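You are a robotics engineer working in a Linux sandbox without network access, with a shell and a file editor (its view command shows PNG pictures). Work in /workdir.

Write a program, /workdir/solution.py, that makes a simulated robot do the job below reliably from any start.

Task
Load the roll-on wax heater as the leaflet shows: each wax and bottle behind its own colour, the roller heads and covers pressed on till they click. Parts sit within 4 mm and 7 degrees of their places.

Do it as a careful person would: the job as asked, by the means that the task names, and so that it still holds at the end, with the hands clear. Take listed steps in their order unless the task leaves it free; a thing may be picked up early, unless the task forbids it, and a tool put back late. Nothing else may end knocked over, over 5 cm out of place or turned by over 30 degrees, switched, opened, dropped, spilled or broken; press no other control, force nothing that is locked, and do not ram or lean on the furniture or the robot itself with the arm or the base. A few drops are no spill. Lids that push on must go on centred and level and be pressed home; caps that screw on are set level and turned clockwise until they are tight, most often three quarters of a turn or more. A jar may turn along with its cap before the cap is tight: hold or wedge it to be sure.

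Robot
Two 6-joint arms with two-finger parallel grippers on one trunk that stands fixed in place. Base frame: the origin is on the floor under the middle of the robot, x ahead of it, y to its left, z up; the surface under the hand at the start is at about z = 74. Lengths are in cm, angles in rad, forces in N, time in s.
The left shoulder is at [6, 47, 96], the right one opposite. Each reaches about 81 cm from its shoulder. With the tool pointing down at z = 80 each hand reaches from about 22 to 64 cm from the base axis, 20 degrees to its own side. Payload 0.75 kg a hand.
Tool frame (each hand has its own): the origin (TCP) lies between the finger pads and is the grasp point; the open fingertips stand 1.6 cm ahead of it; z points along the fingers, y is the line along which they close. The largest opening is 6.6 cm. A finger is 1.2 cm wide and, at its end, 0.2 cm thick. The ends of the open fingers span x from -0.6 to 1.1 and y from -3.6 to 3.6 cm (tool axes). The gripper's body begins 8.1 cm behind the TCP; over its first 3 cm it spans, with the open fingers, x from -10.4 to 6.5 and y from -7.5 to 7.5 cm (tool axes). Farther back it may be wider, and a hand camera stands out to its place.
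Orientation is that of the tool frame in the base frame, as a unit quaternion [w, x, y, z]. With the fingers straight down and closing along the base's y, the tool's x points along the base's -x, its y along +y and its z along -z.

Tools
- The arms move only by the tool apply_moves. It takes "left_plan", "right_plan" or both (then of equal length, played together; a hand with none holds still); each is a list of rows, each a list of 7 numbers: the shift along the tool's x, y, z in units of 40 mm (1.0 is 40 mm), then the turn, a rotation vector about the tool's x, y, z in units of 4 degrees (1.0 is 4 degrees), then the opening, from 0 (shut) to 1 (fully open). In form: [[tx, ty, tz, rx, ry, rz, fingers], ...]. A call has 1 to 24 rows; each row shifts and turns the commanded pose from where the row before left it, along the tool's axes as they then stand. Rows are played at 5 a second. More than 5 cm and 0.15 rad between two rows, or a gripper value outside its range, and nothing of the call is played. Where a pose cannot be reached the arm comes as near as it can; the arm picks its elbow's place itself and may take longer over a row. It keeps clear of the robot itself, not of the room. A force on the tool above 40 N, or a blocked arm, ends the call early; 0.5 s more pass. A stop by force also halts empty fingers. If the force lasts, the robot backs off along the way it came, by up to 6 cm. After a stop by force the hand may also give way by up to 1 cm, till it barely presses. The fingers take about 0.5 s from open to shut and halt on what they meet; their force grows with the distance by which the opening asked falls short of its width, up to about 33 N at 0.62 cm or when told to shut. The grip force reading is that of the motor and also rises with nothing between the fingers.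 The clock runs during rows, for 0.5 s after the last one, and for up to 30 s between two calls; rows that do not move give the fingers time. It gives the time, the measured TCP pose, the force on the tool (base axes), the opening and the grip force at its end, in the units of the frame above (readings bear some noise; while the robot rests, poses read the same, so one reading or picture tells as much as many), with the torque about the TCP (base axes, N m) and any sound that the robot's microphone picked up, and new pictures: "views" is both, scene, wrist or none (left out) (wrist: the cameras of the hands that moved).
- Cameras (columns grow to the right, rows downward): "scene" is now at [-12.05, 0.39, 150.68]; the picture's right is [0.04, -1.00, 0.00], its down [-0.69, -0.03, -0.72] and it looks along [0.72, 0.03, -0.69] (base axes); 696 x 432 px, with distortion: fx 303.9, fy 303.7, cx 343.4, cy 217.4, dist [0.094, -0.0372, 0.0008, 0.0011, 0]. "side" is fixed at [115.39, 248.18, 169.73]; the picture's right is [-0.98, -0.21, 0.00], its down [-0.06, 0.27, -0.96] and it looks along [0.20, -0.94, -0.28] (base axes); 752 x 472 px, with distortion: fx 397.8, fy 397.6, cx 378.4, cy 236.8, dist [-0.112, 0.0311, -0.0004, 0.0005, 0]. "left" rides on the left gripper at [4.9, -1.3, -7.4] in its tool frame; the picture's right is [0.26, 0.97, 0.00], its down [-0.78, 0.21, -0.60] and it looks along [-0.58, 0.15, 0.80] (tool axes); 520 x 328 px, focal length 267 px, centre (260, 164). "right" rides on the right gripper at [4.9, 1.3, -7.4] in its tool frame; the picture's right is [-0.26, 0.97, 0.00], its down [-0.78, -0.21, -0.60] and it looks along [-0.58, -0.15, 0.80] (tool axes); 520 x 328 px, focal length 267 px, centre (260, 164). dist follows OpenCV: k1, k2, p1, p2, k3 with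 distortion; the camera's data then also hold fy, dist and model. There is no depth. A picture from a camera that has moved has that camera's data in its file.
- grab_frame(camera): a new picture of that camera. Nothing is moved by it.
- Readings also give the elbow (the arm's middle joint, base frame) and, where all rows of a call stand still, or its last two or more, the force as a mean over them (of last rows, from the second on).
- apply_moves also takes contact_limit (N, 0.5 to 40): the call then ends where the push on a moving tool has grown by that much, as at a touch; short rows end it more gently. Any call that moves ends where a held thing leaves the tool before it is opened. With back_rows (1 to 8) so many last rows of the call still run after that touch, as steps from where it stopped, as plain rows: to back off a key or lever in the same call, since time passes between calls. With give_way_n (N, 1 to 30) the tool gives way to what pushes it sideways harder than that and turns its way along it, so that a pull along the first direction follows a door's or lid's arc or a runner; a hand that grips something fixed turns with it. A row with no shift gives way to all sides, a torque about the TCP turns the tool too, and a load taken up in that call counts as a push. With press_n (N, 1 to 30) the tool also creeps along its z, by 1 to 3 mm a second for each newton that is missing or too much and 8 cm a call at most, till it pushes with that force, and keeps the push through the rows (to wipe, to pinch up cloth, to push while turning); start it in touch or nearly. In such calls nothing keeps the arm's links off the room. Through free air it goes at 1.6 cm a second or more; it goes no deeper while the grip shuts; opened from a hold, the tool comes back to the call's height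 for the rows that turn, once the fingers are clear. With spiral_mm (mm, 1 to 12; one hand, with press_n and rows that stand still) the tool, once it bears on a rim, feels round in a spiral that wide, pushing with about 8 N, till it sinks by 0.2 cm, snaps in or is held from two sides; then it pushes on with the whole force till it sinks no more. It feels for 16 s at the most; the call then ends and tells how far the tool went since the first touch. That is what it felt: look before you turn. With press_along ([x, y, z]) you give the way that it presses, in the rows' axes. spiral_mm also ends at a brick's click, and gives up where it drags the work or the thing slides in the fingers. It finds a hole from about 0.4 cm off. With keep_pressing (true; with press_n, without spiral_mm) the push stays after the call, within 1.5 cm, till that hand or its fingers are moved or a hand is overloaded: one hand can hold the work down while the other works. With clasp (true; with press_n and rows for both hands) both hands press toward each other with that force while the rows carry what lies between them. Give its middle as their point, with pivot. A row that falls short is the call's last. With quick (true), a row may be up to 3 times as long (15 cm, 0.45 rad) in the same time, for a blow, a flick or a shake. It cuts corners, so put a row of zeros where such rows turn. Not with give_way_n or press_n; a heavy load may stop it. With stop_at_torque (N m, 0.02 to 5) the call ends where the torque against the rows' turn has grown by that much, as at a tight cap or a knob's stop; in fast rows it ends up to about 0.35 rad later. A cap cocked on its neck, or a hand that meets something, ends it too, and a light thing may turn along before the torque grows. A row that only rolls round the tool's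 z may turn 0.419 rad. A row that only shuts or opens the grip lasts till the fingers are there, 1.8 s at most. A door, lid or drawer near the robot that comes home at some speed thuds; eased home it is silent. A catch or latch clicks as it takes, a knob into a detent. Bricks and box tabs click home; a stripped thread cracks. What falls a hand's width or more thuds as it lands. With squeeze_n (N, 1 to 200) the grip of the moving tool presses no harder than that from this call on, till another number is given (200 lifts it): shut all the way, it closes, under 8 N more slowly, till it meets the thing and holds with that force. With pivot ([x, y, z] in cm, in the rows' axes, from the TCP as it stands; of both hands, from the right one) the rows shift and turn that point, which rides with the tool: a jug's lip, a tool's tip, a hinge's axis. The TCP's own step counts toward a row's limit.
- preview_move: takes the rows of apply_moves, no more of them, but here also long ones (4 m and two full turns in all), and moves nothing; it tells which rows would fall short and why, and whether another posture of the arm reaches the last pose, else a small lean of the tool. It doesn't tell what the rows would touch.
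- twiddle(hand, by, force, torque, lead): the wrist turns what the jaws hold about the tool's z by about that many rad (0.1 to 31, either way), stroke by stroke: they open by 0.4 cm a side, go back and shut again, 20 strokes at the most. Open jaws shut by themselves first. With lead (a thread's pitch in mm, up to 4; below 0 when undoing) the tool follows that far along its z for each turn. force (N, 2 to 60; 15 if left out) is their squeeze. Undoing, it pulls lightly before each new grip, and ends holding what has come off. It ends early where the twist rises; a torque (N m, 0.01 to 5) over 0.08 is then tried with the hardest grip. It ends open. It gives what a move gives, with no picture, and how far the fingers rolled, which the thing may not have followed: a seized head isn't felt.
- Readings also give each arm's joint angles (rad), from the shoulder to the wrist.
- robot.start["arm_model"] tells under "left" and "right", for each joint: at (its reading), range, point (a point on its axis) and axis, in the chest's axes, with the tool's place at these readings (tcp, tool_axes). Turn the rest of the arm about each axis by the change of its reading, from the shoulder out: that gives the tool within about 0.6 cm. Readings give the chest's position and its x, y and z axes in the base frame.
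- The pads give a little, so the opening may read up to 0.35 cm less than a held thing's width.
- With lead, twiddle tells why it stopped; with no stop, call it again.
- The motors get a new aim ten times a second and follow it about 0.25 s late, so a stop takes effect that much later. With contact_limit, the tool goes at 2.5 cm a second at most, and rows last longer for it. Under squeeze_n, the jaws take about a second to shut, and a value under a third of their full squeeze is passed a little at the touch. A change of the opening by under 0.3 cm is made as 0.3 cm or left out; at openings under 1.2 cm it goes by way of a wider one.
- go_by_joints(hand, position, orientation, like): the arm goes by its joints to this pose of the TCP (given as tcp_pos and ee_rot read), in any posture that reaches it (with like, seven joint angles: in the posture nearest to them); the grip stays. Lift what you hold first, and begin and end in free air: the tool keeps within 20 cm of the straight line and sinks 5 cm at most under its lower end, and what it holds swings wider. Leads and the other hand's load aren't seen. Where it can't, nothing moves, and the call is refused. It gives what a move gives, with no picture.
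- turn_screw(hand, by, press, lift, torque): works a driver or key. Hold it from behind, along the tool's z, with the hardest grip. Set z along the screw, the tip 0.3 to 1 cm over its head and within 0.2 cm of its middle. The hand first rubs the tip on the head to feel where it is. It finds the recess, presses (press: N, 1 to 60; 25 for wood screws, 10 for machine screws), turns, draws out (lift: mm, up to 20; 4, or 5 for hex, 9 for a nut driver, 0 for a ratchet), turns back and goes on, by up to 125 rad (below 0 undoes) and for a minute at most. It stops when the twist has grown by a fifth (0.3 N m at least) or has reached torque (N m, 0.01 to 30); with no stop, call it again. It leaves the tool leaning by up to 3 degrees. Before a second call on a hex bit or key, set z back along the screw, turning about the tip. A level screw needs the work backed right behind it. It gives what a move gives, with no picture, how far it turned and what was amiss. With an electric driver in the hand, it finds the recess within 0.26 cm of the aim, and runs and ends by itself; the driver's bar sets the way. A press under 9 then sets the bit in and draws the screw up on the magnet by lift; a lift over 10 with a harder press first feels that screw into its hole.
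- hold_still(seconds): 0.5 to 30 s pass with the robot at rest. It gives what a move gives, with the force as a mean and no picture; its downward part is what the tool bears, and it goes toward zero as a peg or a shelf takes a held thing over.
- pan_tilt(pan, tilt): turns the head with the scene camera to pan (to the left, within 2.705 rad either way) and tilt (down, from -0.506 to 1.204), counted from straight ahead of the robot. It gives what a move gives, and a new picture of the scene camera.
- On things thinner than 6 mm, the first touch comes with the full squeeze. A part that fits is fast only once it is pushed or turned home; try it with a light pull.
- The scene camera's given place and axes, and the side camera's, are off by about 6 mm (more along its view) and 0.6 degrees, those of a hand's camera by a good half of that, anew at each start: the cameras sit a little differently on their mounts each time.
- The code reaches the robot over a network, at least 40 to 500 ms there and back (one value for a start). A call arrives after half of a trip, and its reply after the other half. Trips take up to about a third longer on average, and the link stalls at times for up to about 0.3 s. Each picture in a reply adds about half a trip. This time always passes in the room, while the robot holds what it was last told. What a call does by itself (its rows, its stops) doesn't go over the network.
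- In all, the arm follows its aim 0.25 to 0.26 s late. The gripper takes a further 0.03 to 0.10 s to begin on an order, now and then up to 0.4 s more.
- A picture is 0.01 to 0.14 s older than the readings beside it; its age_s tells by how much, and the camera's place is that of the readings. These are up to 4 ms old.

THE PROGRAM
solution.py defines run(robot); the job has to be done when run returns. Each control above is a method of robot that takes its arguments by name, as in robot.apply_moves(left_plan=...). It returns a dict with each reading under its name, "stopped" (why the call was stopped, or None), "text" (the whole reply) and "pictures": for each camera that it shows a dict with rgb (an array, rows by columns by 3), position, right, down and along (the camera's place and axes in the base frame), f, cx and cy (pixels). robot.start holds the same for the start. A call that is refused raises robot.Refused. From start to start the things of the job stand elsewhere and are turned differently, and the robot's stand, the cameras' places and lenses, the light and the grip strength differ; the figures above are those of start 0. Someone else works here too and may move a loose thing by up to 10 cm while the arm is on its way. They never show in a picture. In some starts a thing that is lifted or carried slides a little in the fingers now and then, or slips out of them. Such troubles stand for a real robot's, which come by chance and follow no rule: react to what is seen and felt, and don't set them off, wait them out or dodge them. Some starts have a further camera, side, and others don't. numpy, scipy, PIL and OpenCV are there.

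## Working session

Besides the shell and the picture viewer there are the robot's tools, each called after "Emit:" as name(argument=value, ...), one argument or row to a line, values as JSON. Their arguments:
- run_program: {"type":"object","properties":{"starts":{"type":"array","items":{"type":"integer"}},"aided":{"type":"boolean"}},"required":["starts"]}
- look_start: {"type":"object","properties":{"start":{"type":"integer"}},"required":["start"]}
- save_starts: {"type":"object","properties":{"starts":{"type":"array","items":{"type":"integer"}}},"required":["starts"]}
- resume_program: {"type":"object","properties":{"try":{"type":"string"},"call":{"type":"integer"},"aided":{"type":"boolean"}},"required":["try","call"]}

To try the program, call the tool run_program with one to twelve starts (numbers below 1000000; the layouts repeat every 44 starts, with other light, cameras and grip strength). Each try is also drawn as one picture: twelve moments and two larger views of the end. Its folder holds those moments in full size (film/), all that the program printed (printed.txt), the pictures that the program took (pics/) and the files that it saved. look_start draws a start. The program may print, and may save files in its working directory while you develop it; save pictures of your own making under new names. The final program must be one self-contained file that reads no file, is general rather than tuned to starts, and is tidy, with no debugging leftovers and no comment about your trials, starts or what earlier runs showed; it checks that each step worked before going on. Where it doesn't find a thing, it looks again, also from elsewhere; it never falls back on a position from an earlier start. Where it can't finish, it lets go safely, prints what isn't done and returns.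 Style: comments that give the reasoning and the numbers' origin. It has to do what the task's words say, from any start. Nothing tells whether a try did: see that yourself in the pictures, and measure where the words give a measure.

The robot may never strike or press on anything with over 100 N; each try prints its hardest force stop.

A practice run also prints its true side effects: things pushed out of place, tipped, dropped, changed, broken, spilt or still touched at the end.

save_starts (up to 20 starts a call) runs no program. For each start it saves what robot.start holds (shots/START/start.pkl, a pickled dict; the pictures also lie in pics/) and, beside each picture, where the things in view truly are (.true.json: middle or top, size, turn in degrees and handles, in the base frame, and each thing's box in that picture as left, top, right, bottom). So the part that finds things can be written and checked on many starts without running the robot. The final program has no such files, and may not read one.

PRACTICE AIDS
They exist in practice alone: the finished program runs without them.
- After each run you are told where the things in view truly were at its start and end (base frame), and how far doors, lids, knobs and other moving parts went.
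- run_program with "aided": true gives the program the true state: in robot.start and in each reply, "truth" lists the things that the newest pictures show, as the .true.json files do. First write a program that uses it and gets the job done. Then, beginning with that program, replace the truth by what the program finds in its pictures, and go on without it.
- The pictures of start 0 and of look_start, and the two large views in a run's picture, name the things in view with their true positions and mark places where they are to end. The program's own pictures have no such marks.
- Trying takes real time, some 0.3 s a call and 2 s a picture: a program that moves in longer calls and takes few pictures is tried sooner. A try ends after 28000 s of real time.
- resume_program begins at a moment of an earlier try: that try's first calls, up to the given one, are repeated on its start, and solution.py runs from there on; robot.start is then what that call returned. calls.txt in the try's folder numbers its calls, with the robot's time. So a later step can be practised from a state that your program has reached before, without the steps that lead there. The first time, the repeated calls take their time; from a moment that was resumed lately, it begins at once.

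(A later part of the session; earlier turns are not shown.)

```bash
cd /workdir/runs/003_start0; ls . pics film| head -120; cat calls.txt | cut -c1-250; python3 -c "
import pickle
L=pickle.load(open('log.pkl','rb'))
for i in (0,2,3,4): print(L[i]['text']); print([k for k in L[i]]); print()
print(L[0]['truth'])
"
```

```text
.:
calls.txt
film
film.png
log.pkl
pics
printed.txt
solution.py

film:
00_0s.png
01_6s.png
02_6s.png
03_12s.png
04_17s.png
05_25s.png
06_25s.png
07_30s.png
08_36s.png
09_39s.png
10_39s.png
11_40s.png

pics:
000_left.json
000_left.png
000_right.json
000_right.png
000_scene.json
000_scene.png
000_side.json
000_side.png
001_right.json
001_right.png
002_right.json
002_right.png
003_right.json
003_right.png
004_right.json
004_right.png
006_right.json
006_right.png
007_right.json
007_right.png
008_right.json
008_right.png
009_right.json
009_right.png
011_right.json
011_right.png
012_right.json
012_right.png
013_right.json
013_right.png
015_right.json
015_right.png
016_right.json
016_right.png
018_right.json
018_right.png
019_right.json
019_right.png
022_right.json
022_right.png
023_left.json
023_left.png
024_left.json
024_left.png
027_left.json
027_left.png
027_scene.json
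027_scene.png
1 2.1 s apply_moves
2 3.7 s apply_moves
3 4.7 s apply_moves
4 6.3 s apply_moves
5 7.5 s apply_moves
6 9.0 s apply_moves
7 10.3 s apply_moves
8 11.8 s apply_moves
9 14.2 s apply_moves
10 15.9 s apply_moves
11 17.4 s apply_moves
12 21.0 s apply_moves
13 25.3 s apply_moves
14 27.4 s apply_moves
15 28.6 s apply_moves
16 30.4 s apply_moves
17 32.2 s apply_moves
18 34.6 s apply_moves
19 36.2 s apply_moves
20 37.6 s apply_moves
21 39.3 s apply_moves
time: 2.1
left_tcp_pos: [27.7, 7.86, 105.86]
left_ee_rot: [-0.005, 0.003, 1.0, 0.007]
left_force: [-0.7, 1.2, 0.3]
left_ft_torque: [-0.01, -0.03, 0.02]
left_opening: 6.59
left_gripper_force: 0.1
left_joint angles: [1.063, 0.326, 0.0, 1.133, 0.002, 1.7, 1.058]
left_elbow: [13.4, 33.7, 122.5]
right_tcp_pos: [49.72, -10.24, 100.11]
right_ee_rot: [0.295, 0.0, 0.956, 0.002]
right_force: [-2.6, -3.5, -1.0]
right_ft_torque: [0.01, 0.08, -0.02]
right_opening: 6.59
right_gripper_force: 0.0
right_joint angles: [0.846, 0.482, 0.0, 1.197, -0.492, 1.091, 0.991]
right_elbow: [18.68, -32.69, 119.8]
right joints allow a turn about the tool's z of: [1.92, -4.014]
chest position: [0.0, -0.0, 95.99]
chest axes: [[1.0, 0.0, 0.0], [0.0, 1.0, 0.0], [0.0, 0.0, 1.0]]
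head pan, tilt: [0.044, 0.764]
['stopped', 'text', 'time', 'left_tcp_pos', 'left_ee_rot', 'left_force', 'left_ft_torque', 'left_opening', 'left_gripper_force', 'left_joint angles', 'left_elbow', 'right_tcp_pos', 'right_ee_rot', 'right_force', 'right_ft_torque', 'right_opening', 'right_gripper_force', 'right_joint angles', 'right_elbow', "right joints allow a turn about the tool's z of", 'chest position', 'chest axes', 'head pan, tilt', 'truth', 'pictures']

time: 4.7
left_tcp_pos: [27.7, 7.86, 105.86]
left_ee_rot: [-0.005, 0.003, 1.0, 0.007]
left_force: [0.5, 0.8, -0.1]
left_ft_torque: [-0.03, -0.01, 0.01]
left_opening: 6.59
left_gripper_force: 0.2
left_joint angles: [1.063, 0.326, 0.0, 1.133, 0.002, 1.7, 1.058]
left_elbow: [13.4, 33.7, 122.5]
right_tcp_pos: [62.08, -11.35, 99.59]
right_ee_rot: [0.299, 0.001, 0.954, 0.001]
right_force: [-2.5, -2.7, -0.4]
right_ft_torque: [0.02, 0.0, 0.02]
right_opening: 6.59
right_gripper_force: 0.0
right_joint angles: [0.674, 1.005, 0.0, 0.264, -0.37, 1.389, 0.651]
right_elbow: [28.29, -29.21, 107.11]
right hand out of reach, approached as far as the arm can: row 1 (row 1: the arm is stretched; short by 0.4 cm and 0.0 rad)
right joints allow a turn about the tool's z of: [2.443, -3.665]
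chest position: [0.0, -0.0, 95.99]
chest axes: [[1.0, 0.0, 0.0], [0.0, 1.0, 0.0], [0.0, 0.0, 1.0]]
head pan, tilt: [0.044, 0.764]
['stopped', 'text', 'time', 'left_tcp_pos', 'left_ee_rot', 'left_force', 'left_ft_torque', 'left_opening', 'left_gripper_force', 'left_joint angles', 'left_elbow', 'right_tcp_pos', 'right_ee_rot', 'right_force', 'right_ft_torque', 'right_opening', 'right_gripper_force', 'right_joint angles', 'right_elbow', 'right hand out of reach, approached as far as the arm can', "right joints allow a turn about the tool's z of", 'chest position', 'chest axes', 'head pan, tilt', 'truth', 'pictures']

time: 6.3
left_tcp_pos: [27.7, 7.86, 105.86]
left_ee_rot: [-0.005, 0.003, 1.0, 0.007]
left_force: [0.3, 0.0, -0.6]
left_ft_torque: [-0.03, -0.02, -0.02]
left_opening: 6.59
left_gripper_force: 0.1
left_joint angles: [1.063, 0.326, 0.0, 1.133, 0.002, 1.7, 1.058]
left_elbow: [13.4, 33.7, 122.5]
right_tcp_pos: [61.97, -11.33, 89.98]
right_ee_rot: [0.287, -0.001, 0.958, -0.006]
right_force: [7.1, 5.8, -0.1]
right_ft_torque: [-0.02, 0.07, -0.04]
right_opening: 6.59
right_gripper_force: 0.1
right_joint angles: [0.674, 0.932, 0.0, 0.723, -0.415, 1.058, 0.798]
right_elbow: [27.6, -29.8, 109.09]
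right joints allow a turn about the tool's z of: [2.269, -3.84]
chest position: [0.0, -0.0, 95.99]
chest axes: [[1.0, 0.0, 0.0], [0.0, 1.0, 0.0], [0.0, 0.0, 1.0]]
head pan, tilt: [0.044, 0.764]
['stopped', 'text', 'time', 'left_tcp_pos', 'left_ee_rot', 'left_force', 'left_ft_torque', 'left_opening', 'left_gripper_force', 'left_joint angles', 'left_elbow', 'right_tcp_pos', 'right_ee_rot', 'right_force', 'right_ft_torque', 'right_opening', 'right_gripper_force', 'right_joint angles', 'right_elbow', "right joints allow a turn about the tool's z of", 'chest position', 'chest axes', 'head pan, tilt', 'truth', 'pictures']

time: 7.5
left_tcp_pos: [27.7, 7.86, 105.86]
left_ee_rot: [-0.005, 0.003, 1.0, 0.007]
left_force: [0.2, -0.4, 0.3]
left_ft_torque: [-0.03, -0.04, -0.03]
left_opening: 6.59
left_gripper_force: 0.1
left_joint angles: [1.063, 0.326, 0.0, 1.133, 0.002, 1.7, 1.058]
left_elbow: [13.4, 33.7, 122.5]
right_tcp_pos: [61.79, -8.47, 94.03]
right_ee_rot: [0.298, -0.001, 0.954, 0.0]
right_force: [-0.4, -1.2, 0.5]
right_ft_torque: [-0.07, -0.01, 0.02]
right_opening: 6.59
right_gripper_force: 0.0
right_joint angles: [0.714, 1.084, 0.0, 0.295, -0.396, 1.3, 0.728]
right_elbow: [28.11, -27.79, 104.8]
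right hand out of reach, approached as far as the arm can: row 2 (row 2: the arm is stretched; short by 2.0 cm and 0.0 rad)
right joints allow a turn about the tool's z of: [2.269, -3.665]
chest position: [0.0, -0.0, 95.99]
chest axes: [[1.0, 0.0, 0.0], [0.0, 1.0, 0.0], [0.0, 0.0, 1.0]]
head pan, tilt: [0.044, 0.764]
['stopped', 'text', 'time', 'left_tcp_pos', 'left_ee_rot', 'left_force', 'left_ft_torque', 'left_opening', 'left_gripper_force', 'left_joint angles', 'left_elbow', 'right_tcp_pos', 'right_ee_rot', 'right_force', 'right_ft_torque', 'right_opening', 'right_gripper_force', 'right_joint angles', 'right_elbow', 'right hand out of reach, approached as far as the arm can', "right joints allow a turn about the tool's z of", 'chest position', 'chest axes', 'head pan, tilt', 'truth', 'pictures']

[{'name': 'wax heater dock', 'centre': [50.2, -6.1, 75.7], 'size': [34.5, 9.8, 3.4], 'yaw': 23.0, 'tilt': 0, 'foot_top_z': [74.0, 77.4]}, {'name': 'wax hand piece', 'centre': [48.4, 31.3, 78.7], 'size': [6.4, 3.8, 8.5], 'yaw': -90.0, 'tilt': 0, 'foot_top_z': [74.4, 82.9]}, {'name': 'honey wax cartridge', 'centre': [58.0, -44.2, 79.7], 'size': [5.0, 2.4, 10.6], 'yaw': -87.0, 'tilt': 0, 'foot_top_z': [74.4, 85.0]}, {'name': 'wax hand piece', 'centre': [55.3, 31.8, 78.7], 'size': [6.4, 3.8, 8.5], 'yaw': -87.0, 'tilt': 0, 'foot_top_z': [74.4, 82.9]}, {'name': 'rose wax cartridge', 'centre': [64.9, -44.4, 79.7], 'size': [5.0, 2.4, 10.6], 'yaw': -91.0, 'tilt': 0, 'foot_top_z': [74.4, 85.0]}, {'name': 'wax hand piece', 'centre': [62.2, 32.2, 78.7], 'size': [6.4, 3.8, 8.5], 'yaw': -84.0, 'tilt': 0, 'foot_top_z': [74.4, 82.9]}, {'name': 'aloe wax cartridge', 'centre': [51.1, -43.9, 79.7], 'size': [5.0, 2.4, 10.6], 'yaw': -95.0, 'tilt': 0, 'foot_top_z': [74.4, 85.0]}, {'name': 'wax cleanser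 bottle', 'centre': [41.5, 31.2, 79.2], 'size': [3.2, 3.2, 9.5], 'yaw': -96.0, 'tilt': 0, 'foot_top_z': [74.4, 83.9]}, {'name': 'wax oil bottle', 'centre': [44.2, -43.9, 79.2], 'size': [3.2, 3.2, 9.5], 'yaw': -82.0, 'tilt': 0, 'foot_top_z': [74.4, 83.9]}, {'name': 'roller head', 'centre': [44.6, -32.9, 75.8], 'size': [5.0, 2.4, 2.8], 'yaw': -97.0, 'tilt': 0, 'foot_top_z': [74.4, 77.2]}, {'name': 'heater cover', 'centre': [42.2, 20.2, 77.4], 'size': [6.4, 3.8, 5.9], 'yaw': -82.0, 'tilt': 0, 'foot_top_z': [74.4, 80.3]}, {'name': 'roller head', 'centre': [51.5, -33.2, 75.8], 'size': [5.0, 2.4, 2.8], 'yaw': -91.0, 'tilt': 0, 'foot_top_z': [74.4, 77.2]}, {'name': 'heater cover', 'centre': [49.1, 20.7, 77.4], 'size': [6.4, 3.8, 5.9], 'yaw': -87.0, 'tilt': 0, 'foot_top_z': [74.4, 80.3]}, {'name': 'roller head', 'centre': [58.4, -33.5, 75.8], 'size': [5.0, 2.4, 2.8], 'yaw': -85.0, 'tilt': 0, 'foot_top_z': [74.4, 77.2]}, {'name': 'heater cover', 'centre': [56.0, 21.1, 77.4], 'size': [6.4, 3.8, 5.9], 'yaw': -92.0, 'tilt': 0, 'foot_top_z': [74.4, 80.3]}, {'name': 'wax heater leaflet', 'centre': [84.9, -9.2, 87.3], 'size': [42.0, 19.3, 26.5], 'yaw': -90.0, 'tilt': 0, 'foot_top_z': [74.0, 100.5]}]
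```

```bash
cd /workdir/runs/003_start0; python3 -c "
import cv2,numpy as np
im=cv2.imread('pics/003_right.png')
a=cv2.resize(im[::-1,::-1],None,fx=2.5,fy=2.5,interpolation=cv2.INTER_CUBIC)
im=cv2.imread('pics/006_right.png')
b=cv2.resize(im[::-1,::-1],None,fx=2.5,fy=2.5,interpolation=cv2.INTER_CUBIC)
cv2.imwrite('/workdir/tmp/a.png',np.vstack([a,b]))
"
```

```text
(no output)
```

View /workdir/tmp/a.png

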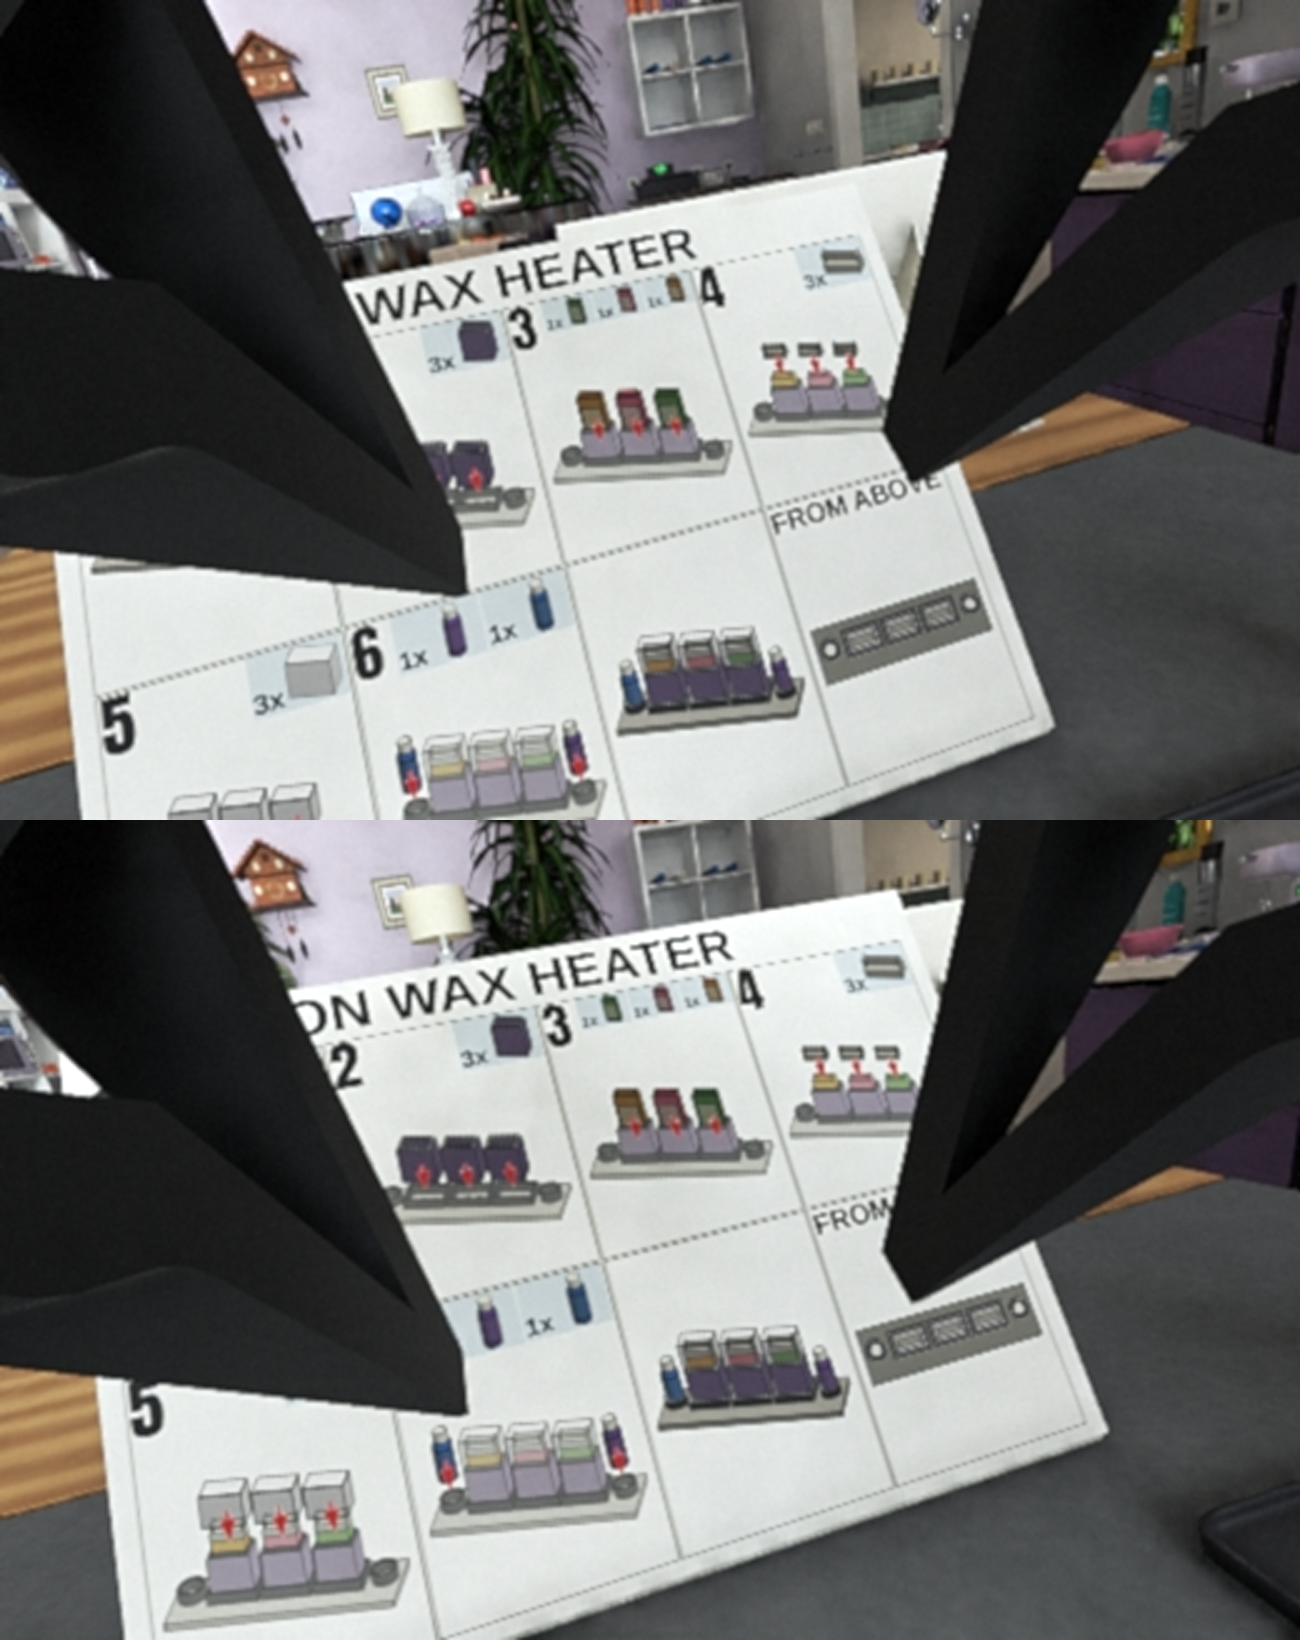

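```bash
cd /workdir/runs/003_start0; python3 -c "
import cv2,numpy as np
L=[cv2.resize(cv2.imread('pics/'+n+'.png')[::-1,::-1],None,fx=1.5,fy=1.5,interpolation=cv2.INTER_CUBIC) for n in ['011_right','012_right','016_right','022_right','024_left','027_left']]
cv2.imwrite('/workdir/tmp/a.png',np.vstack([np.hstack(L[i:i+2]) for i in (0,2,4)]))
"
```

```text
(no output)
```

View /workdir/tmp/a.png

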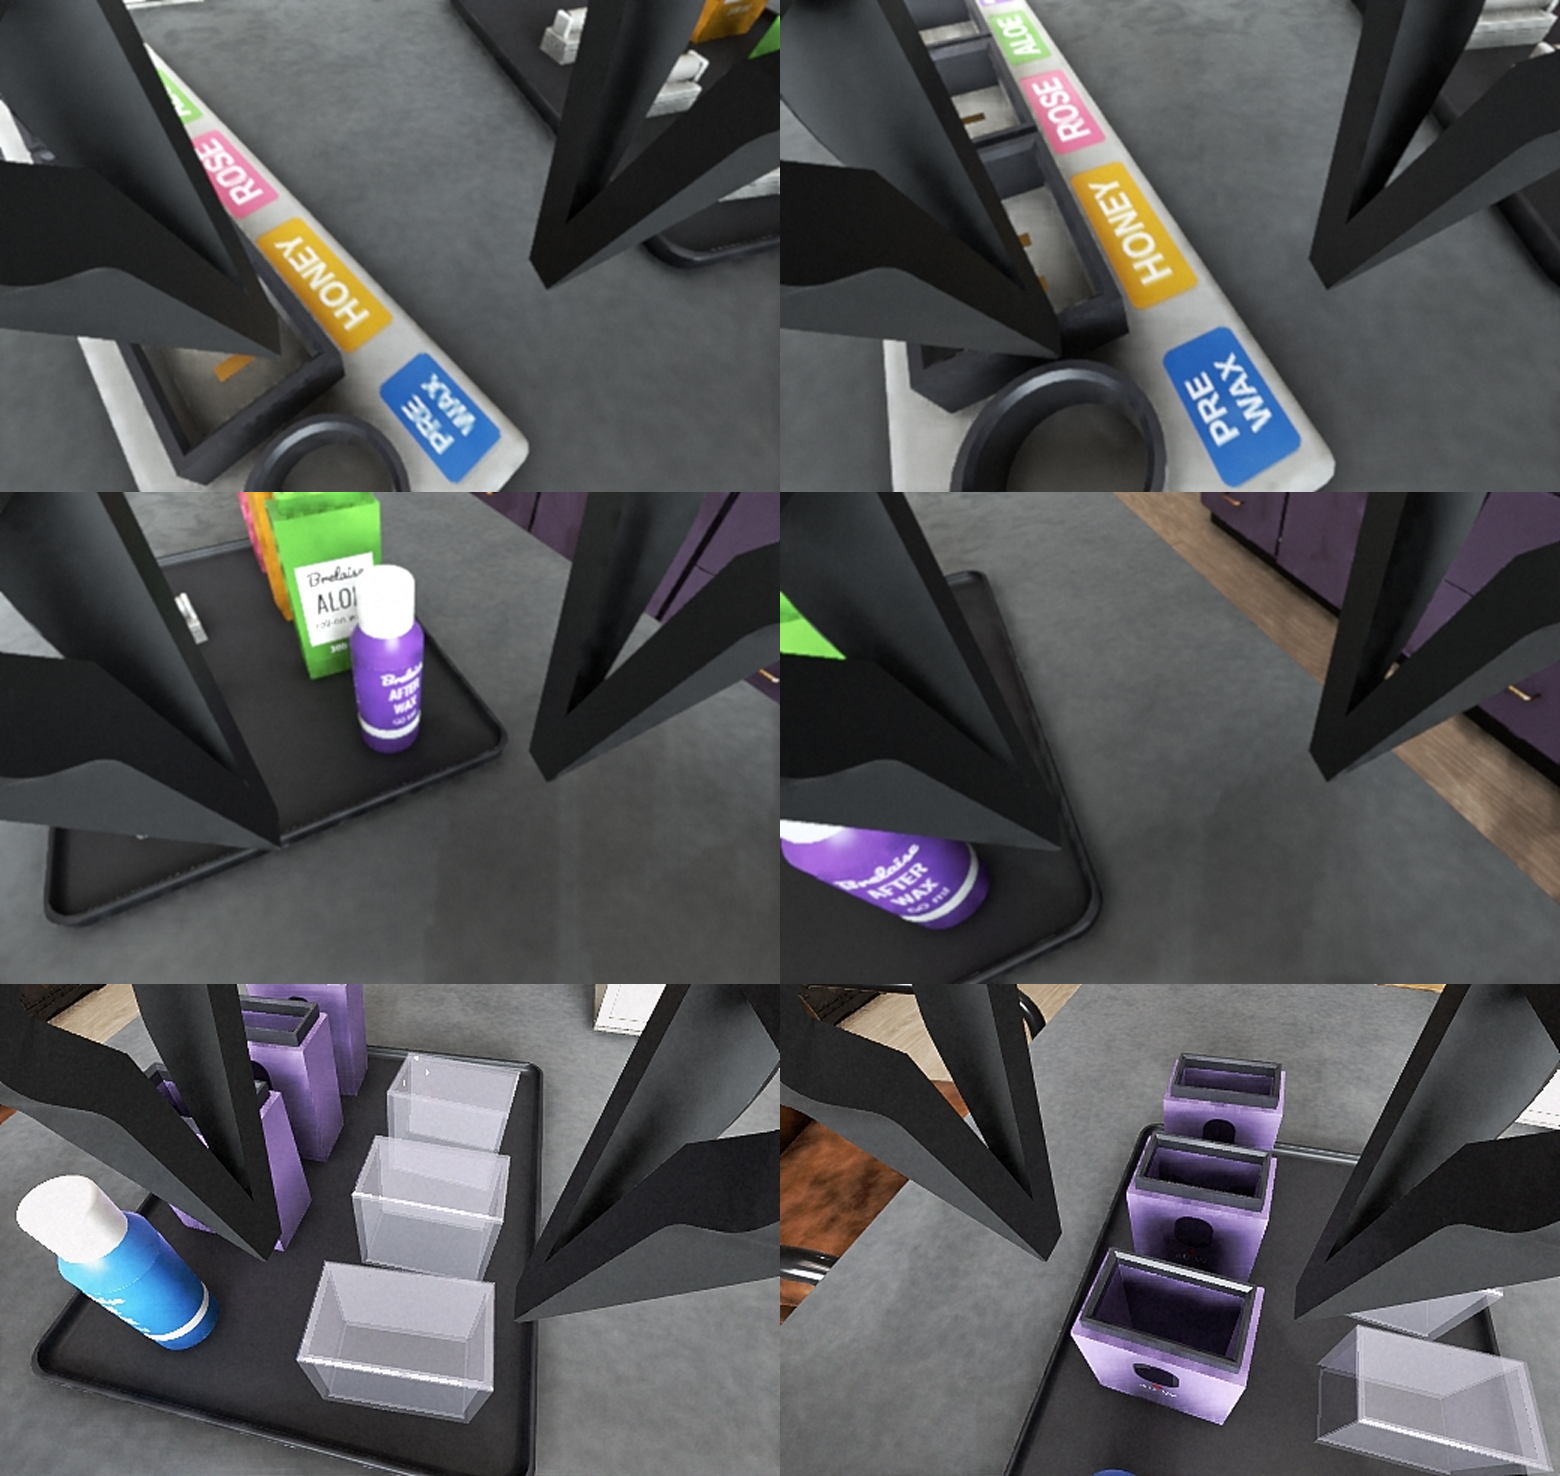

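View /workdir/runs/003_start0/film.png

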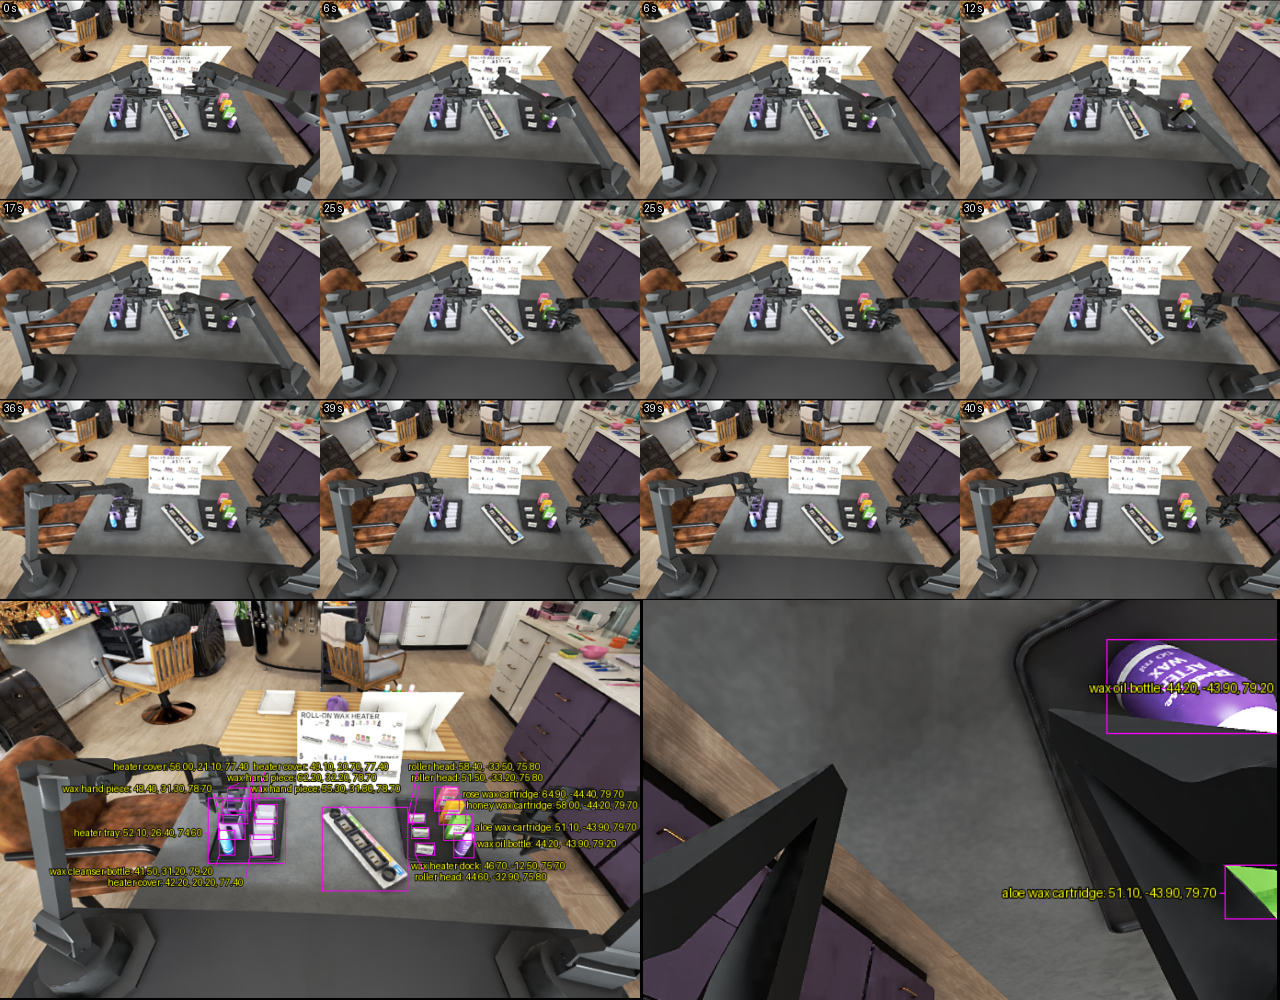

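```bash
cd /workdir; python3 - <<'E'
import json,pickle,numpy as np
for s in range(40):
    t=json.load(open(f'shots/{s}/pics/000_scene.true.json'))['things']
    d=pickle.load(open(f'shots/{s}/start.pkl','rb'))
    def g(n): return sorted([x for x in t if n in x['name']],key=lambda x:x['centre'][0])
    f=lambda L:' '.join('%.0f,%.0f/%d'%(x['centre'][0],x['centre'][1],x['yaw']+90) for x in L)
    print(s,'HP',f(g('piece')),'|CV',f(g('cover')[::2]),'|CA',''.join(x['name'][0] for x in g('cartr')),f(g('cartr')[::2]),'|RH',f(g('roller')[::2]),'z',t[0]['foot_top_z'][0],d['chest position'][2], 'dist' in d['pictures']['left'], d['pictures']['left']['f'],d['pictures']['scene']['rgb'].shape[1],len(d['pictures']))
for s in range(0,40,4):
    d=pickle.load(open(f'shots/{s}/start.pkl','rb'))
    print(d['left_tcp_pos'],d['right_tcp_pos'],d['left_opening'],d['chest position'],d['pictures']['scene']['position'],d['pictures']['scene']['f'],d['head pan, tilt'],d['arm_model']['left']['point'][1], d['pictures']['left']['rgb'].shape)
E
```

```text
0 HP 48,31/0 55,32/3 62,32/6 |CV 42,20/8 56,21/-2 |CA ahr 51,-44/-5 65,-44/-1 |RH 45,-33/-7 58,-34/5 z 74.0 95.99 False 267.0 696 4
1 HP 50,32/-6 57,32/-3 64,32/0 |CV 42,22/2 56,21/-8 |CA ahr 51,-44/-3 65,-44/1 |RH 44,-33/-5 58,-33/7 z 74.0 96.0 False 267.0 696 4
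2 HP 53,37/-6 60,37/-3 67,37/0 |CV 46,27/2 60,26/-8 |CA ahr 54,-40/2 68,-38/6 |RH 47,-30/0 60,-28/12 z 74.0 96.02 False 267.0 696 4
3 HP 49,36/-1 56,37/2 62,37/5 |CV 42,25/7 56,26/-3 |CA ahr 51,-39/-3 65,-39/1 |RH 44,-28/-5 58,-28/7 z 74.0 95.98 False 267.0 696 4
4 HP 50,43/-10 57,42/-7 64,41/-4 |CV 42,33/-2 56,31/-12 |CA ahr 51,-34/-2 65,-34/2 |RH 44,-23/-4 58,-23/8 z 74.0 96.01 False 267.0 696 4
5 HP 55,37/-3 62,37/0 69,37/3 |CV 48,26/5 62,26/-5 |CA ahr 55,-39/-5 69,-39/-1 |RH 48,-28/-7 62,-28/5 z 74.0 96.01 False 267.0 696 4
6 HP 49,42/0 56,42/3 63,42/6 |CV 43,30/8 57,31/-2 |CA ahr 51,-34/-3 65,-34/1 |RH 44,-23/-5 58,-23/7 z 74.0 96.0 False 267.0 696 4
7 HP 49,41/-1 56,42/2 63,42/5 |CV 43,30/7 57,31/-3 |CA ahr 51,-34/-3 65,-34/1 |RH 44,-23/-5 58,-23/7 z 74.0 96.01 False 267.0 696 4
8 HP 49,36/2 56,37/5 62,38/8 |CV 43,25/10 57,26/0 |CA ahr 51,-39/-3 65,-39/1 |RH 44,-28/-5 58,-28/7 z 74.0 96.0 False 267.0 696 4
9 HP 51,42/-4 58,42/-1 65,42/2 |CV 44,31/4 58,31/-6 |CA ahr 51,-34/-3 65,-34/1 |RH 44,-23/-5 58,-23/7 z 74.0 96.01 False 267.0 696 4
10 HP 53,42/-3 60,42/0 67,42/3 |CV 46,31/5 60,31/-5 |CA ahr 56,-34/-3 70,-34/1 |RH 49,-23/-5 63,-23/7 z 74.0 96.0 False 267.0 696 4
11 HP 56,47/-4 63,47/-1 70,47/2 |CV 49,36/4 63,36/-6 |CA ahr 56,-29/-3 70,-29/1 |RH 49,-18/-5 63,-18/7 z 74.0 96.0 False 267.0 696 4
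12 HP 51,32/-4 58,32/-1 65,32/2 |CV 44,21/4 58,21/-6 |CA ahr 48,-43/-9 62,-45/-5 |RH 42,-32/-11 56,-34/1 z 74.0 95.99 False 267.0 696 4
13 HP 56,37/-4 63,37/-1 70,37/2 |CV 49,26/4 63,26/-6 |CA ahr 56,-39/-3 70,-39/1 |RH 49,-28/-5 63,-28/7 z 74.0 95.99 False 267.0 696 4
14 HP 51,52/-4 58,52/-1 65,52/2 |CV 44,41/4 58,41/-6 |CA ahr 51,-24/-3 65,-24/1 |RH 44,-13/-5 58,-13/7 z 74.0 95.97 False 267.0 696 4
15 HP 46,42/0 53,42/3 60,43/6 |CV 40,31/8 54,32/-2 |CA ahr 51,-34/-3 65,-34/1 |RH 44,-23/-5 58,-23/7 z 74.0 96.01 False 267.0 696 4
16 HP 47,42/-2 54,42/1 61,42/4 |CV 40,30/6 54,31/-4 |CA ahr 46,-34/-6 60,-34/-2 |RH 40,-22/-8 54,-23/4 z 74.0 96.0 False 267.0 696 4
17 HP 56,37/-4 63,37/-1 70,37/2 |CV 49,26/4 63,26/-6 |CA ahr 55,-40/0 69,-39/4 |RH 47,-29/-2 61,-28/10 z 74.0 95.98 False 267.0 696 4
18 HP 56,42/-4 63,42/-1 70,42/2 |CV 49,31/4 63,31/-6 |CA ahr 56,-34/-1 70,-33/3 |RH 49,-23/-3 63,-23/9 z 74.0 96.0 False 267.0 696 4
19 HP 49,32/-10 55,32/-7 62,31/-4 |CV 40,22/-2 54,21/-12 |CA ahr 51,-44/-3 65,-44/1 |RH 44,-33/-5 58,-33/7 z 74.0 96.0 False 267.0 696 4
20 HP 49,32/-3 56,32/0 62,32/3 |CV 42,21/5 56,21/-5 |CA ahr 48,-43/-11 62,-45/-7 |RH 43,-31/-13 57,-33/-1 z 74.0 95.97 False 267.0 696 4
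21 HP 51,42/-4 58,42/-1 65,42/2 |CV 44,31/4 58,31/-6 |CA ahr 50,-34/-2 63,-34/2 |RH 42,-23/-4 56,-23/8 z 74.0 96.0 False 267.0 696 4
22 HP 51,42/-4 58,42/-1 65,42/2 |CV 44,31/4 58,31/-6 |CA ahr 49,-33/-9 62,-35/-5 |RH 43,-22/-11 57,-24/1 z 74.0 95.99 False 267.0 696 4
23 HP 51,37/-4 58,37/-1 65,37/2 |CV 44,26/4 58,26/-6 |CA ahr 51,-39/-3 65,-39/1 |RH 44,-28/-5 58,-28/7 z 74.0 95.99 False 267.0 696 4
24 HP 50,32/-9 57,32/-6 63,31/-3 |CV 42,22/-1 56,21/-11 |CA ahr 51,-44/-3 65,-44/1 |RH 44,-33/-5 58,-33/7 z 74.0 96.01 False 267.0 696 4
25 HP 56,37/-4 63,37/-1 70,37/2 |CV 49,26/4 63,26/-6 |CA ahr 54,-39/-6 67,-40/-2 |RH 47,-28/-8 61,-28/4 z 74.0 96.01 False 267.0 696 4
26 HP 46,51/0 53,52/3 60,52/6 |CV 40,40/8 54,41/-2 |CA ahr 51,-24/-3 65,-24/1 |RH 44,-13/-5 58,-13/7 z 74.0 96.01 False 267.0 696 4
27 HP 51,42/-4 58,42/-1 65,42/2 |CV 44,31/4 58,31/-6 |CA ahr 51,-34/-3 65,-34/1 |RH 44,-23/-5 58,-23/7 z 74.0 96.0 False 267.0 696 4
28 HP 51,32/-4 58,32/-1 65,32/2 |CV 44,21/4 58,21/-6 |CA ahr 51,-44/-3 65,-44/1 |RH 44,-33/-5 58,-33/7 z 74.0 96.0 False 267.0 696 4
29 HP 51,42/-4 58,42/-1 65,42/2 |CV 44,31/4 58,31/-6 |CA ahr 47,-34/0 61,-34/4 |RH 40,-24/-2 54,-23/10 z 74.0 96.02 False 267.0 696 4
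30 HP 56,37/-4 63,37/-1 70,37/2 |CV 49,26/4 63,26/-6 |CA ahr 50,-38/-12 64,-40/-8 |RH 45,-26/-14 59,-28/-2 z 74.0 95.99 False 267.0 696 4
31 HP 57,42/-6 64,42/-3 70,41/0 |CV 49,31/2 63,31/-8 |CA ahr 56,-34/-3 70,-34/1 |RH 49,-23/-5 63,-23/7 z 74.0 96.0 False 267.0 696 4
32 HP 50,52/1 57,52/4 64,53/7 |CV 44,40/9 58,41/-1 |CA ahr 51,-24/-3 65,-24/1 |RH 44,-13/-5 58,-13/7 z 74.0 96.0 False 267.0 696 4
33 HP 57,42/-4 64,42/-1 70,42/2 |CV 50,31/4 64,31/-6 |CA ahr 55,-36/11 69,-32/15 |RH 46,-27/9 59,-23/21 z 74.0 96.0 False 267.0 696 4
34 HP 50,52/-4 57,52/-1 64,52/2 |CV 43,41/4 57,41/-6 |CA ahr 46,-23/-6 60,-24/-2 |RH 40,-12/-8 53,-13/4 z 74.0 96.01 False 267.0 696 4
35 HP 51,42/-4 58,42/-1 65,42/2 |CV 44,31/4 58,31/-6 |CA ahr 51,-34/-3 65,-34/1 |RH 44,-23/-5 58,-23/7 z 74.0 95.99 False 267.0 696 4
36 HP 50,37/-6 56,37/-3 63,36/0 |CV 42,26/2 56,26/-8 |CA ahr 49,-37/-15 62,-40/-11 |RH 44,-26/-17 58,-28/-5 z 74.0 95.99 False 267.0 696 4
37 HP 48,37/-2 54,37/1 61,37/4 |CV 41,26/6 55,26/-4 |CA ahr 50,-39/-2 64,-38/2 |RH 43,-28/-4 57,-28/8 z 74.0 96.0 False 267.0 696 4
38 HP 54,47/-4 61,47/-1 68,47/2 |CV 47,36/4 61,36/-6 |CA ahr 56,-29/-3 70,-29/1 |RH 49,-18/-5 63,-18/7 z 74.0 96.0 False 267.0 696 4
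39 HP 51,42/-4 58,42/-1 65,42/2 |CV 44,31/4 58,31/-6 |CA ahr 51,-34/-3 65,-34/1 |RH 44,-23/-5 58,-23/7 z 74.0 96.02 False 267.0 696 4
[27.71, 7.85, 105.86] [31.81, -15.3, 104.38] 6.59 [0.0, -0.0, 95.99] [-12.05   0.39 150.68] 303.9 [0.044, 0.764] [6.0, 47.0, 0.0] (328, 520, 3)
[32.16, 14.64, 100.34] [33.78, -9.79, 100.48] 6.6 [0.0, -0.02, 96.01] [-12.93   1.37 149.51] 349.1 [0.175, 0.906] [6.0, 47.0, 0.0] (328, 520, 3)
[37.15, 18.96, 100.63] [30.7, -17.41, 108.55] 6.6 [-0.01, -0.01, 96.0] [-13.67   1.19 148.62] 300.8 [0.168, 1.023] [6.0, 47.0, 0.0] (328, 520, 3)
[32.93, 12.63, 101.34] [31.79, -15.32, 105.54] 6.61 [-0.01, -0.01, 95.99] [-12.19  -1.85 150.79] 323.2 [-0.213, 0.75] [6.0, 47.0, 0.0] (328, 520, 3)
[36.44, 20.39, 102.22] [32.41, -13.9, 101.52] 6.6 [-0.0, -0.02, 96.0] [-13.54   1.31 148.79] 285.9 [0.182, 1.0] [6.0, 47.0, 0.0] (328, 520, 3)
[33.03, 12.53, 102.29] [31.87, -15.22, 104.18] 6.59 [0.01, -0.0, 95.97] [-13.48  -1.72 148.94] 340.9 [-0.234, 0.979] [6.0, 47.0, 0.0] (328, 520, 3)
[34.62, 6.61, 100.36] [35.42, -22.06, 104.22] 6.6 [0.0, 0.0, 96.01] [-11.7    0.47 151.37] 268.3 [0.052, 0.684] [6.0, 47.0, 0.0] (328, 520, 3)
[33.38, 11.54, 103.5] [37.29, -18.61, 98.22] 6.59 [-0.01, 0.0, 96.0] [-13.17   0.92 149.13] 264.4 [0.12, 0.953] [6.0, 47.0, 0.0] (328, 520, 3)
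[38.71, 32.48, 104.62] [37.54, -64.4, 94.49] 6.6 [0.0, -0.02, 96.0] [-12.58   1.86 150.15] 324.9 [0.225, 0.826] [6.0, 47.0, 0.0] (328, 520, 3)
[33.15, 12.16, 100.82] [26.64, -11.13, 107.69] 6.61 [0.0, -0.0, 95.99] [-12.43  -1.08 150.15] 284.0 [-0.131, 0.826] [6.0, 47.0, 0.0] (328, 520, 3)
```

```bash
cd /workdir; cat > tmp/lib0.py <<'E'
import numpy as np, pickle
from scipy.spatial.transform import Rotation as Rot
DOWN=np.array([[-1,0,0],[0,1,0],[0,0,-1.]])
def q2R(q): return Rot.from_quat([q[1],q[2],q[3],q[0]]).as_matrix()
def R2q(R):
    q=Rot.from_matrix(R).as_quat(); return [float(q[3]),*map(float,q[:3])]
def Rz(a): return Rot.from_euler('z',a,degrees=True).as_matrix()
def Ry(a): return Rot.from_euler('y',a,degrees=True).as_matrix()
def Rx(a): return Rot.from_euler('x',a,degrees=True).as_matrix()
SH={'left':np.array([6,47,96.]),'right':np.array([6,-47,96.])}
class Bot:
    def __init__(s,robot):
        s.r=robot; s.last=robot.start; s.op={'left':1.,'right':1.}; s.log=[]
        s.cmd={h:s.pose(h) for h in s.op}
        s.mount={}
        for h in s.op:
            if h in robot.start['pictures']:
                c=robot.start['pictures'][h]; p,R=s.pose(h)
                s.mount[h]=(R.T@(c['position']-p),R.T@np.array([c['right'],c['down'],c['along']]).T)
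    def pose(s,h): return np.array(s.last[h+'_tcp_pos']),q2R(s.last[h+'_ee_rot'])
    def rows(s,h,p0,R0,p,R,step=3.,astep=.12,n=None):
        rv=Rot.from_matrix(R0.T@R).as_rotvec()
        n=n or max(1,int(np.ceil(max(np.linalg.norm(p-p0)/step,np.linalg.norm(rv)/astep))))
        out=[];Rc=R0
        for i in range(n):
            out.append([*(Rc.T@(p-p0)/n/4),*(np.degrees(rv/n)/4),s.op[h]]); Rc=Rc@Rot.from_rotvec(rv/n).as_matrix()
        return [[float(v) for v in r] for r in out]
    def go(s,h,p,R,views=None,step=3.,tag='',hold=0,**kw):
        p=np.array(p,float)
        d=np.linalg.norm(p-19.97*R[:,2]-SH[h])
        if d>60: print('skip',tag,d); return
        p0,R0=s.cmd[h]
        rows=s.rows(h,p0,R0,p,R,step)+[[0,0,0,0,0,0,s.op[h]]]*hold
        while rows:
            k=dict(kw)
            if len(rows)<=24 and views: k['views']=views
            s.last=s.r.apply_moves(**{h+'_plan':rows[:24]},**k); rows=rows[24:]
            if s.last['stopped'] or 'out of reach' in s.last['text']:
                print(s.last['text']); s.save(); raise SystemExit
        s.cmd[h]=(p,R)
        pm,Rm=s.pose(h)
        print(len(s.log),tag,h,'aim',p.round(2),'err',(pm-p).round(2),np.degrees(Rot.from_matrix(Rm@R.T).as_rotvec()).round(2),'F',s.last[h+'_force'],'t',s.last['time'])
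        s.log.append(dict(s.last,tag=tag,aim=(p,R)))
        return s.last
    def grab(s,c,tag=''):
        r=s.r.grab_frame(camera=c); print(len(s.log),tag,'grab',c); s.log.append(dict(s.last,**{**r,'tag':tag}))
    def look(s,h,tgt,az,el,d,**kw):
        R=Rz(az)@Ry(el-53)@DOWN
        cp,cR=s.mount[h]
        ax=R@cR[:,2]
        p=np.array(tgt)-d*ax-R@cp
        return s.go(h,p,R,views='wrist',hold=1,**kw)
    def save(s): pickle.dump(s.log,open('log.pkl','wb'))
E
cat tmp/lib0.py > solution.py; cat >> solution.py <<'E'
def run(robot):
    b=Bot(robot)
    b.go('left',[40,20,100],DOWN)
    b.go('right',[38,-22,100],DOWN)
    b.look('right',[40,20,108],80,5,38,tag='gripper side')
    b.go('left',[40,20,100],Rz(90)@DOWN); b.grab('right','gripper back')
    b.go('left',[40,20,100],Rz(-90)@DOWN); b.grab('right','gripper front')
    b.go('left',[40,20,100],DOWN)
    b.go('left',[40,30,100],DOWN)
    b.go('right',[38,-22,100],DOWN)
    for az,el,d in ((23,60,26),(70,60,22),(113,60,22),(113,35,22),(60,35,24),(23,35,30)):
        b.look('right',[46,-8,76],az,el,d,tag='dock')
    b.look('right',[38,-11,76],113,55,15,tag='dock end')
    b.go('right',[38,-22,100],DOWN)
    for az,el,d in ((0,55,16),(0,25,16),(40,35,15),(75,20,20),(-60,35,15)):
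        b.look('right',[44.6,-32.9,78],az,el,d,tag='head') if az!=75 else None
    b.go('right',[38,-30,98],DOWN)
    for az,el,d in ((0,55,18),(-40,35,18),(-80,30,18),(-120,45,18)):
        b.look('right',[51,-44,83],az,el,d,tag='cart')
    b.go('right',[38,-30,98],DOWN)
    for az,el,d in ((0,55,18),(-40,35,18),(-80,30,18),(-120,45,18)):
        b.look('left',[48.4,31.3,82],az,el,d,tag='hp')
    b.go('left',[40,25,100],DOWN)
    for az,el,d in ((0,55,18),(0,25,18),(40,35,18),(80,30,18)):
        b.look('left',[42.2,20.2,79],az,el,d,tag='cover')
    b.go('left',[40,25,100],DOWN)
    b.go('left',[36,30,100],DOWN)
    b.go('right',[45,-20,100],Ry(-35)@DOWN)
    for o in (1,.6,.3,0):
        b.op['right']=o
        b.go('right',[64,-16,96],Ry(-45)@DOWN,views='wrist',hold=4,tag='fingers')
    b.save()
E
```

```text
(no output)
```

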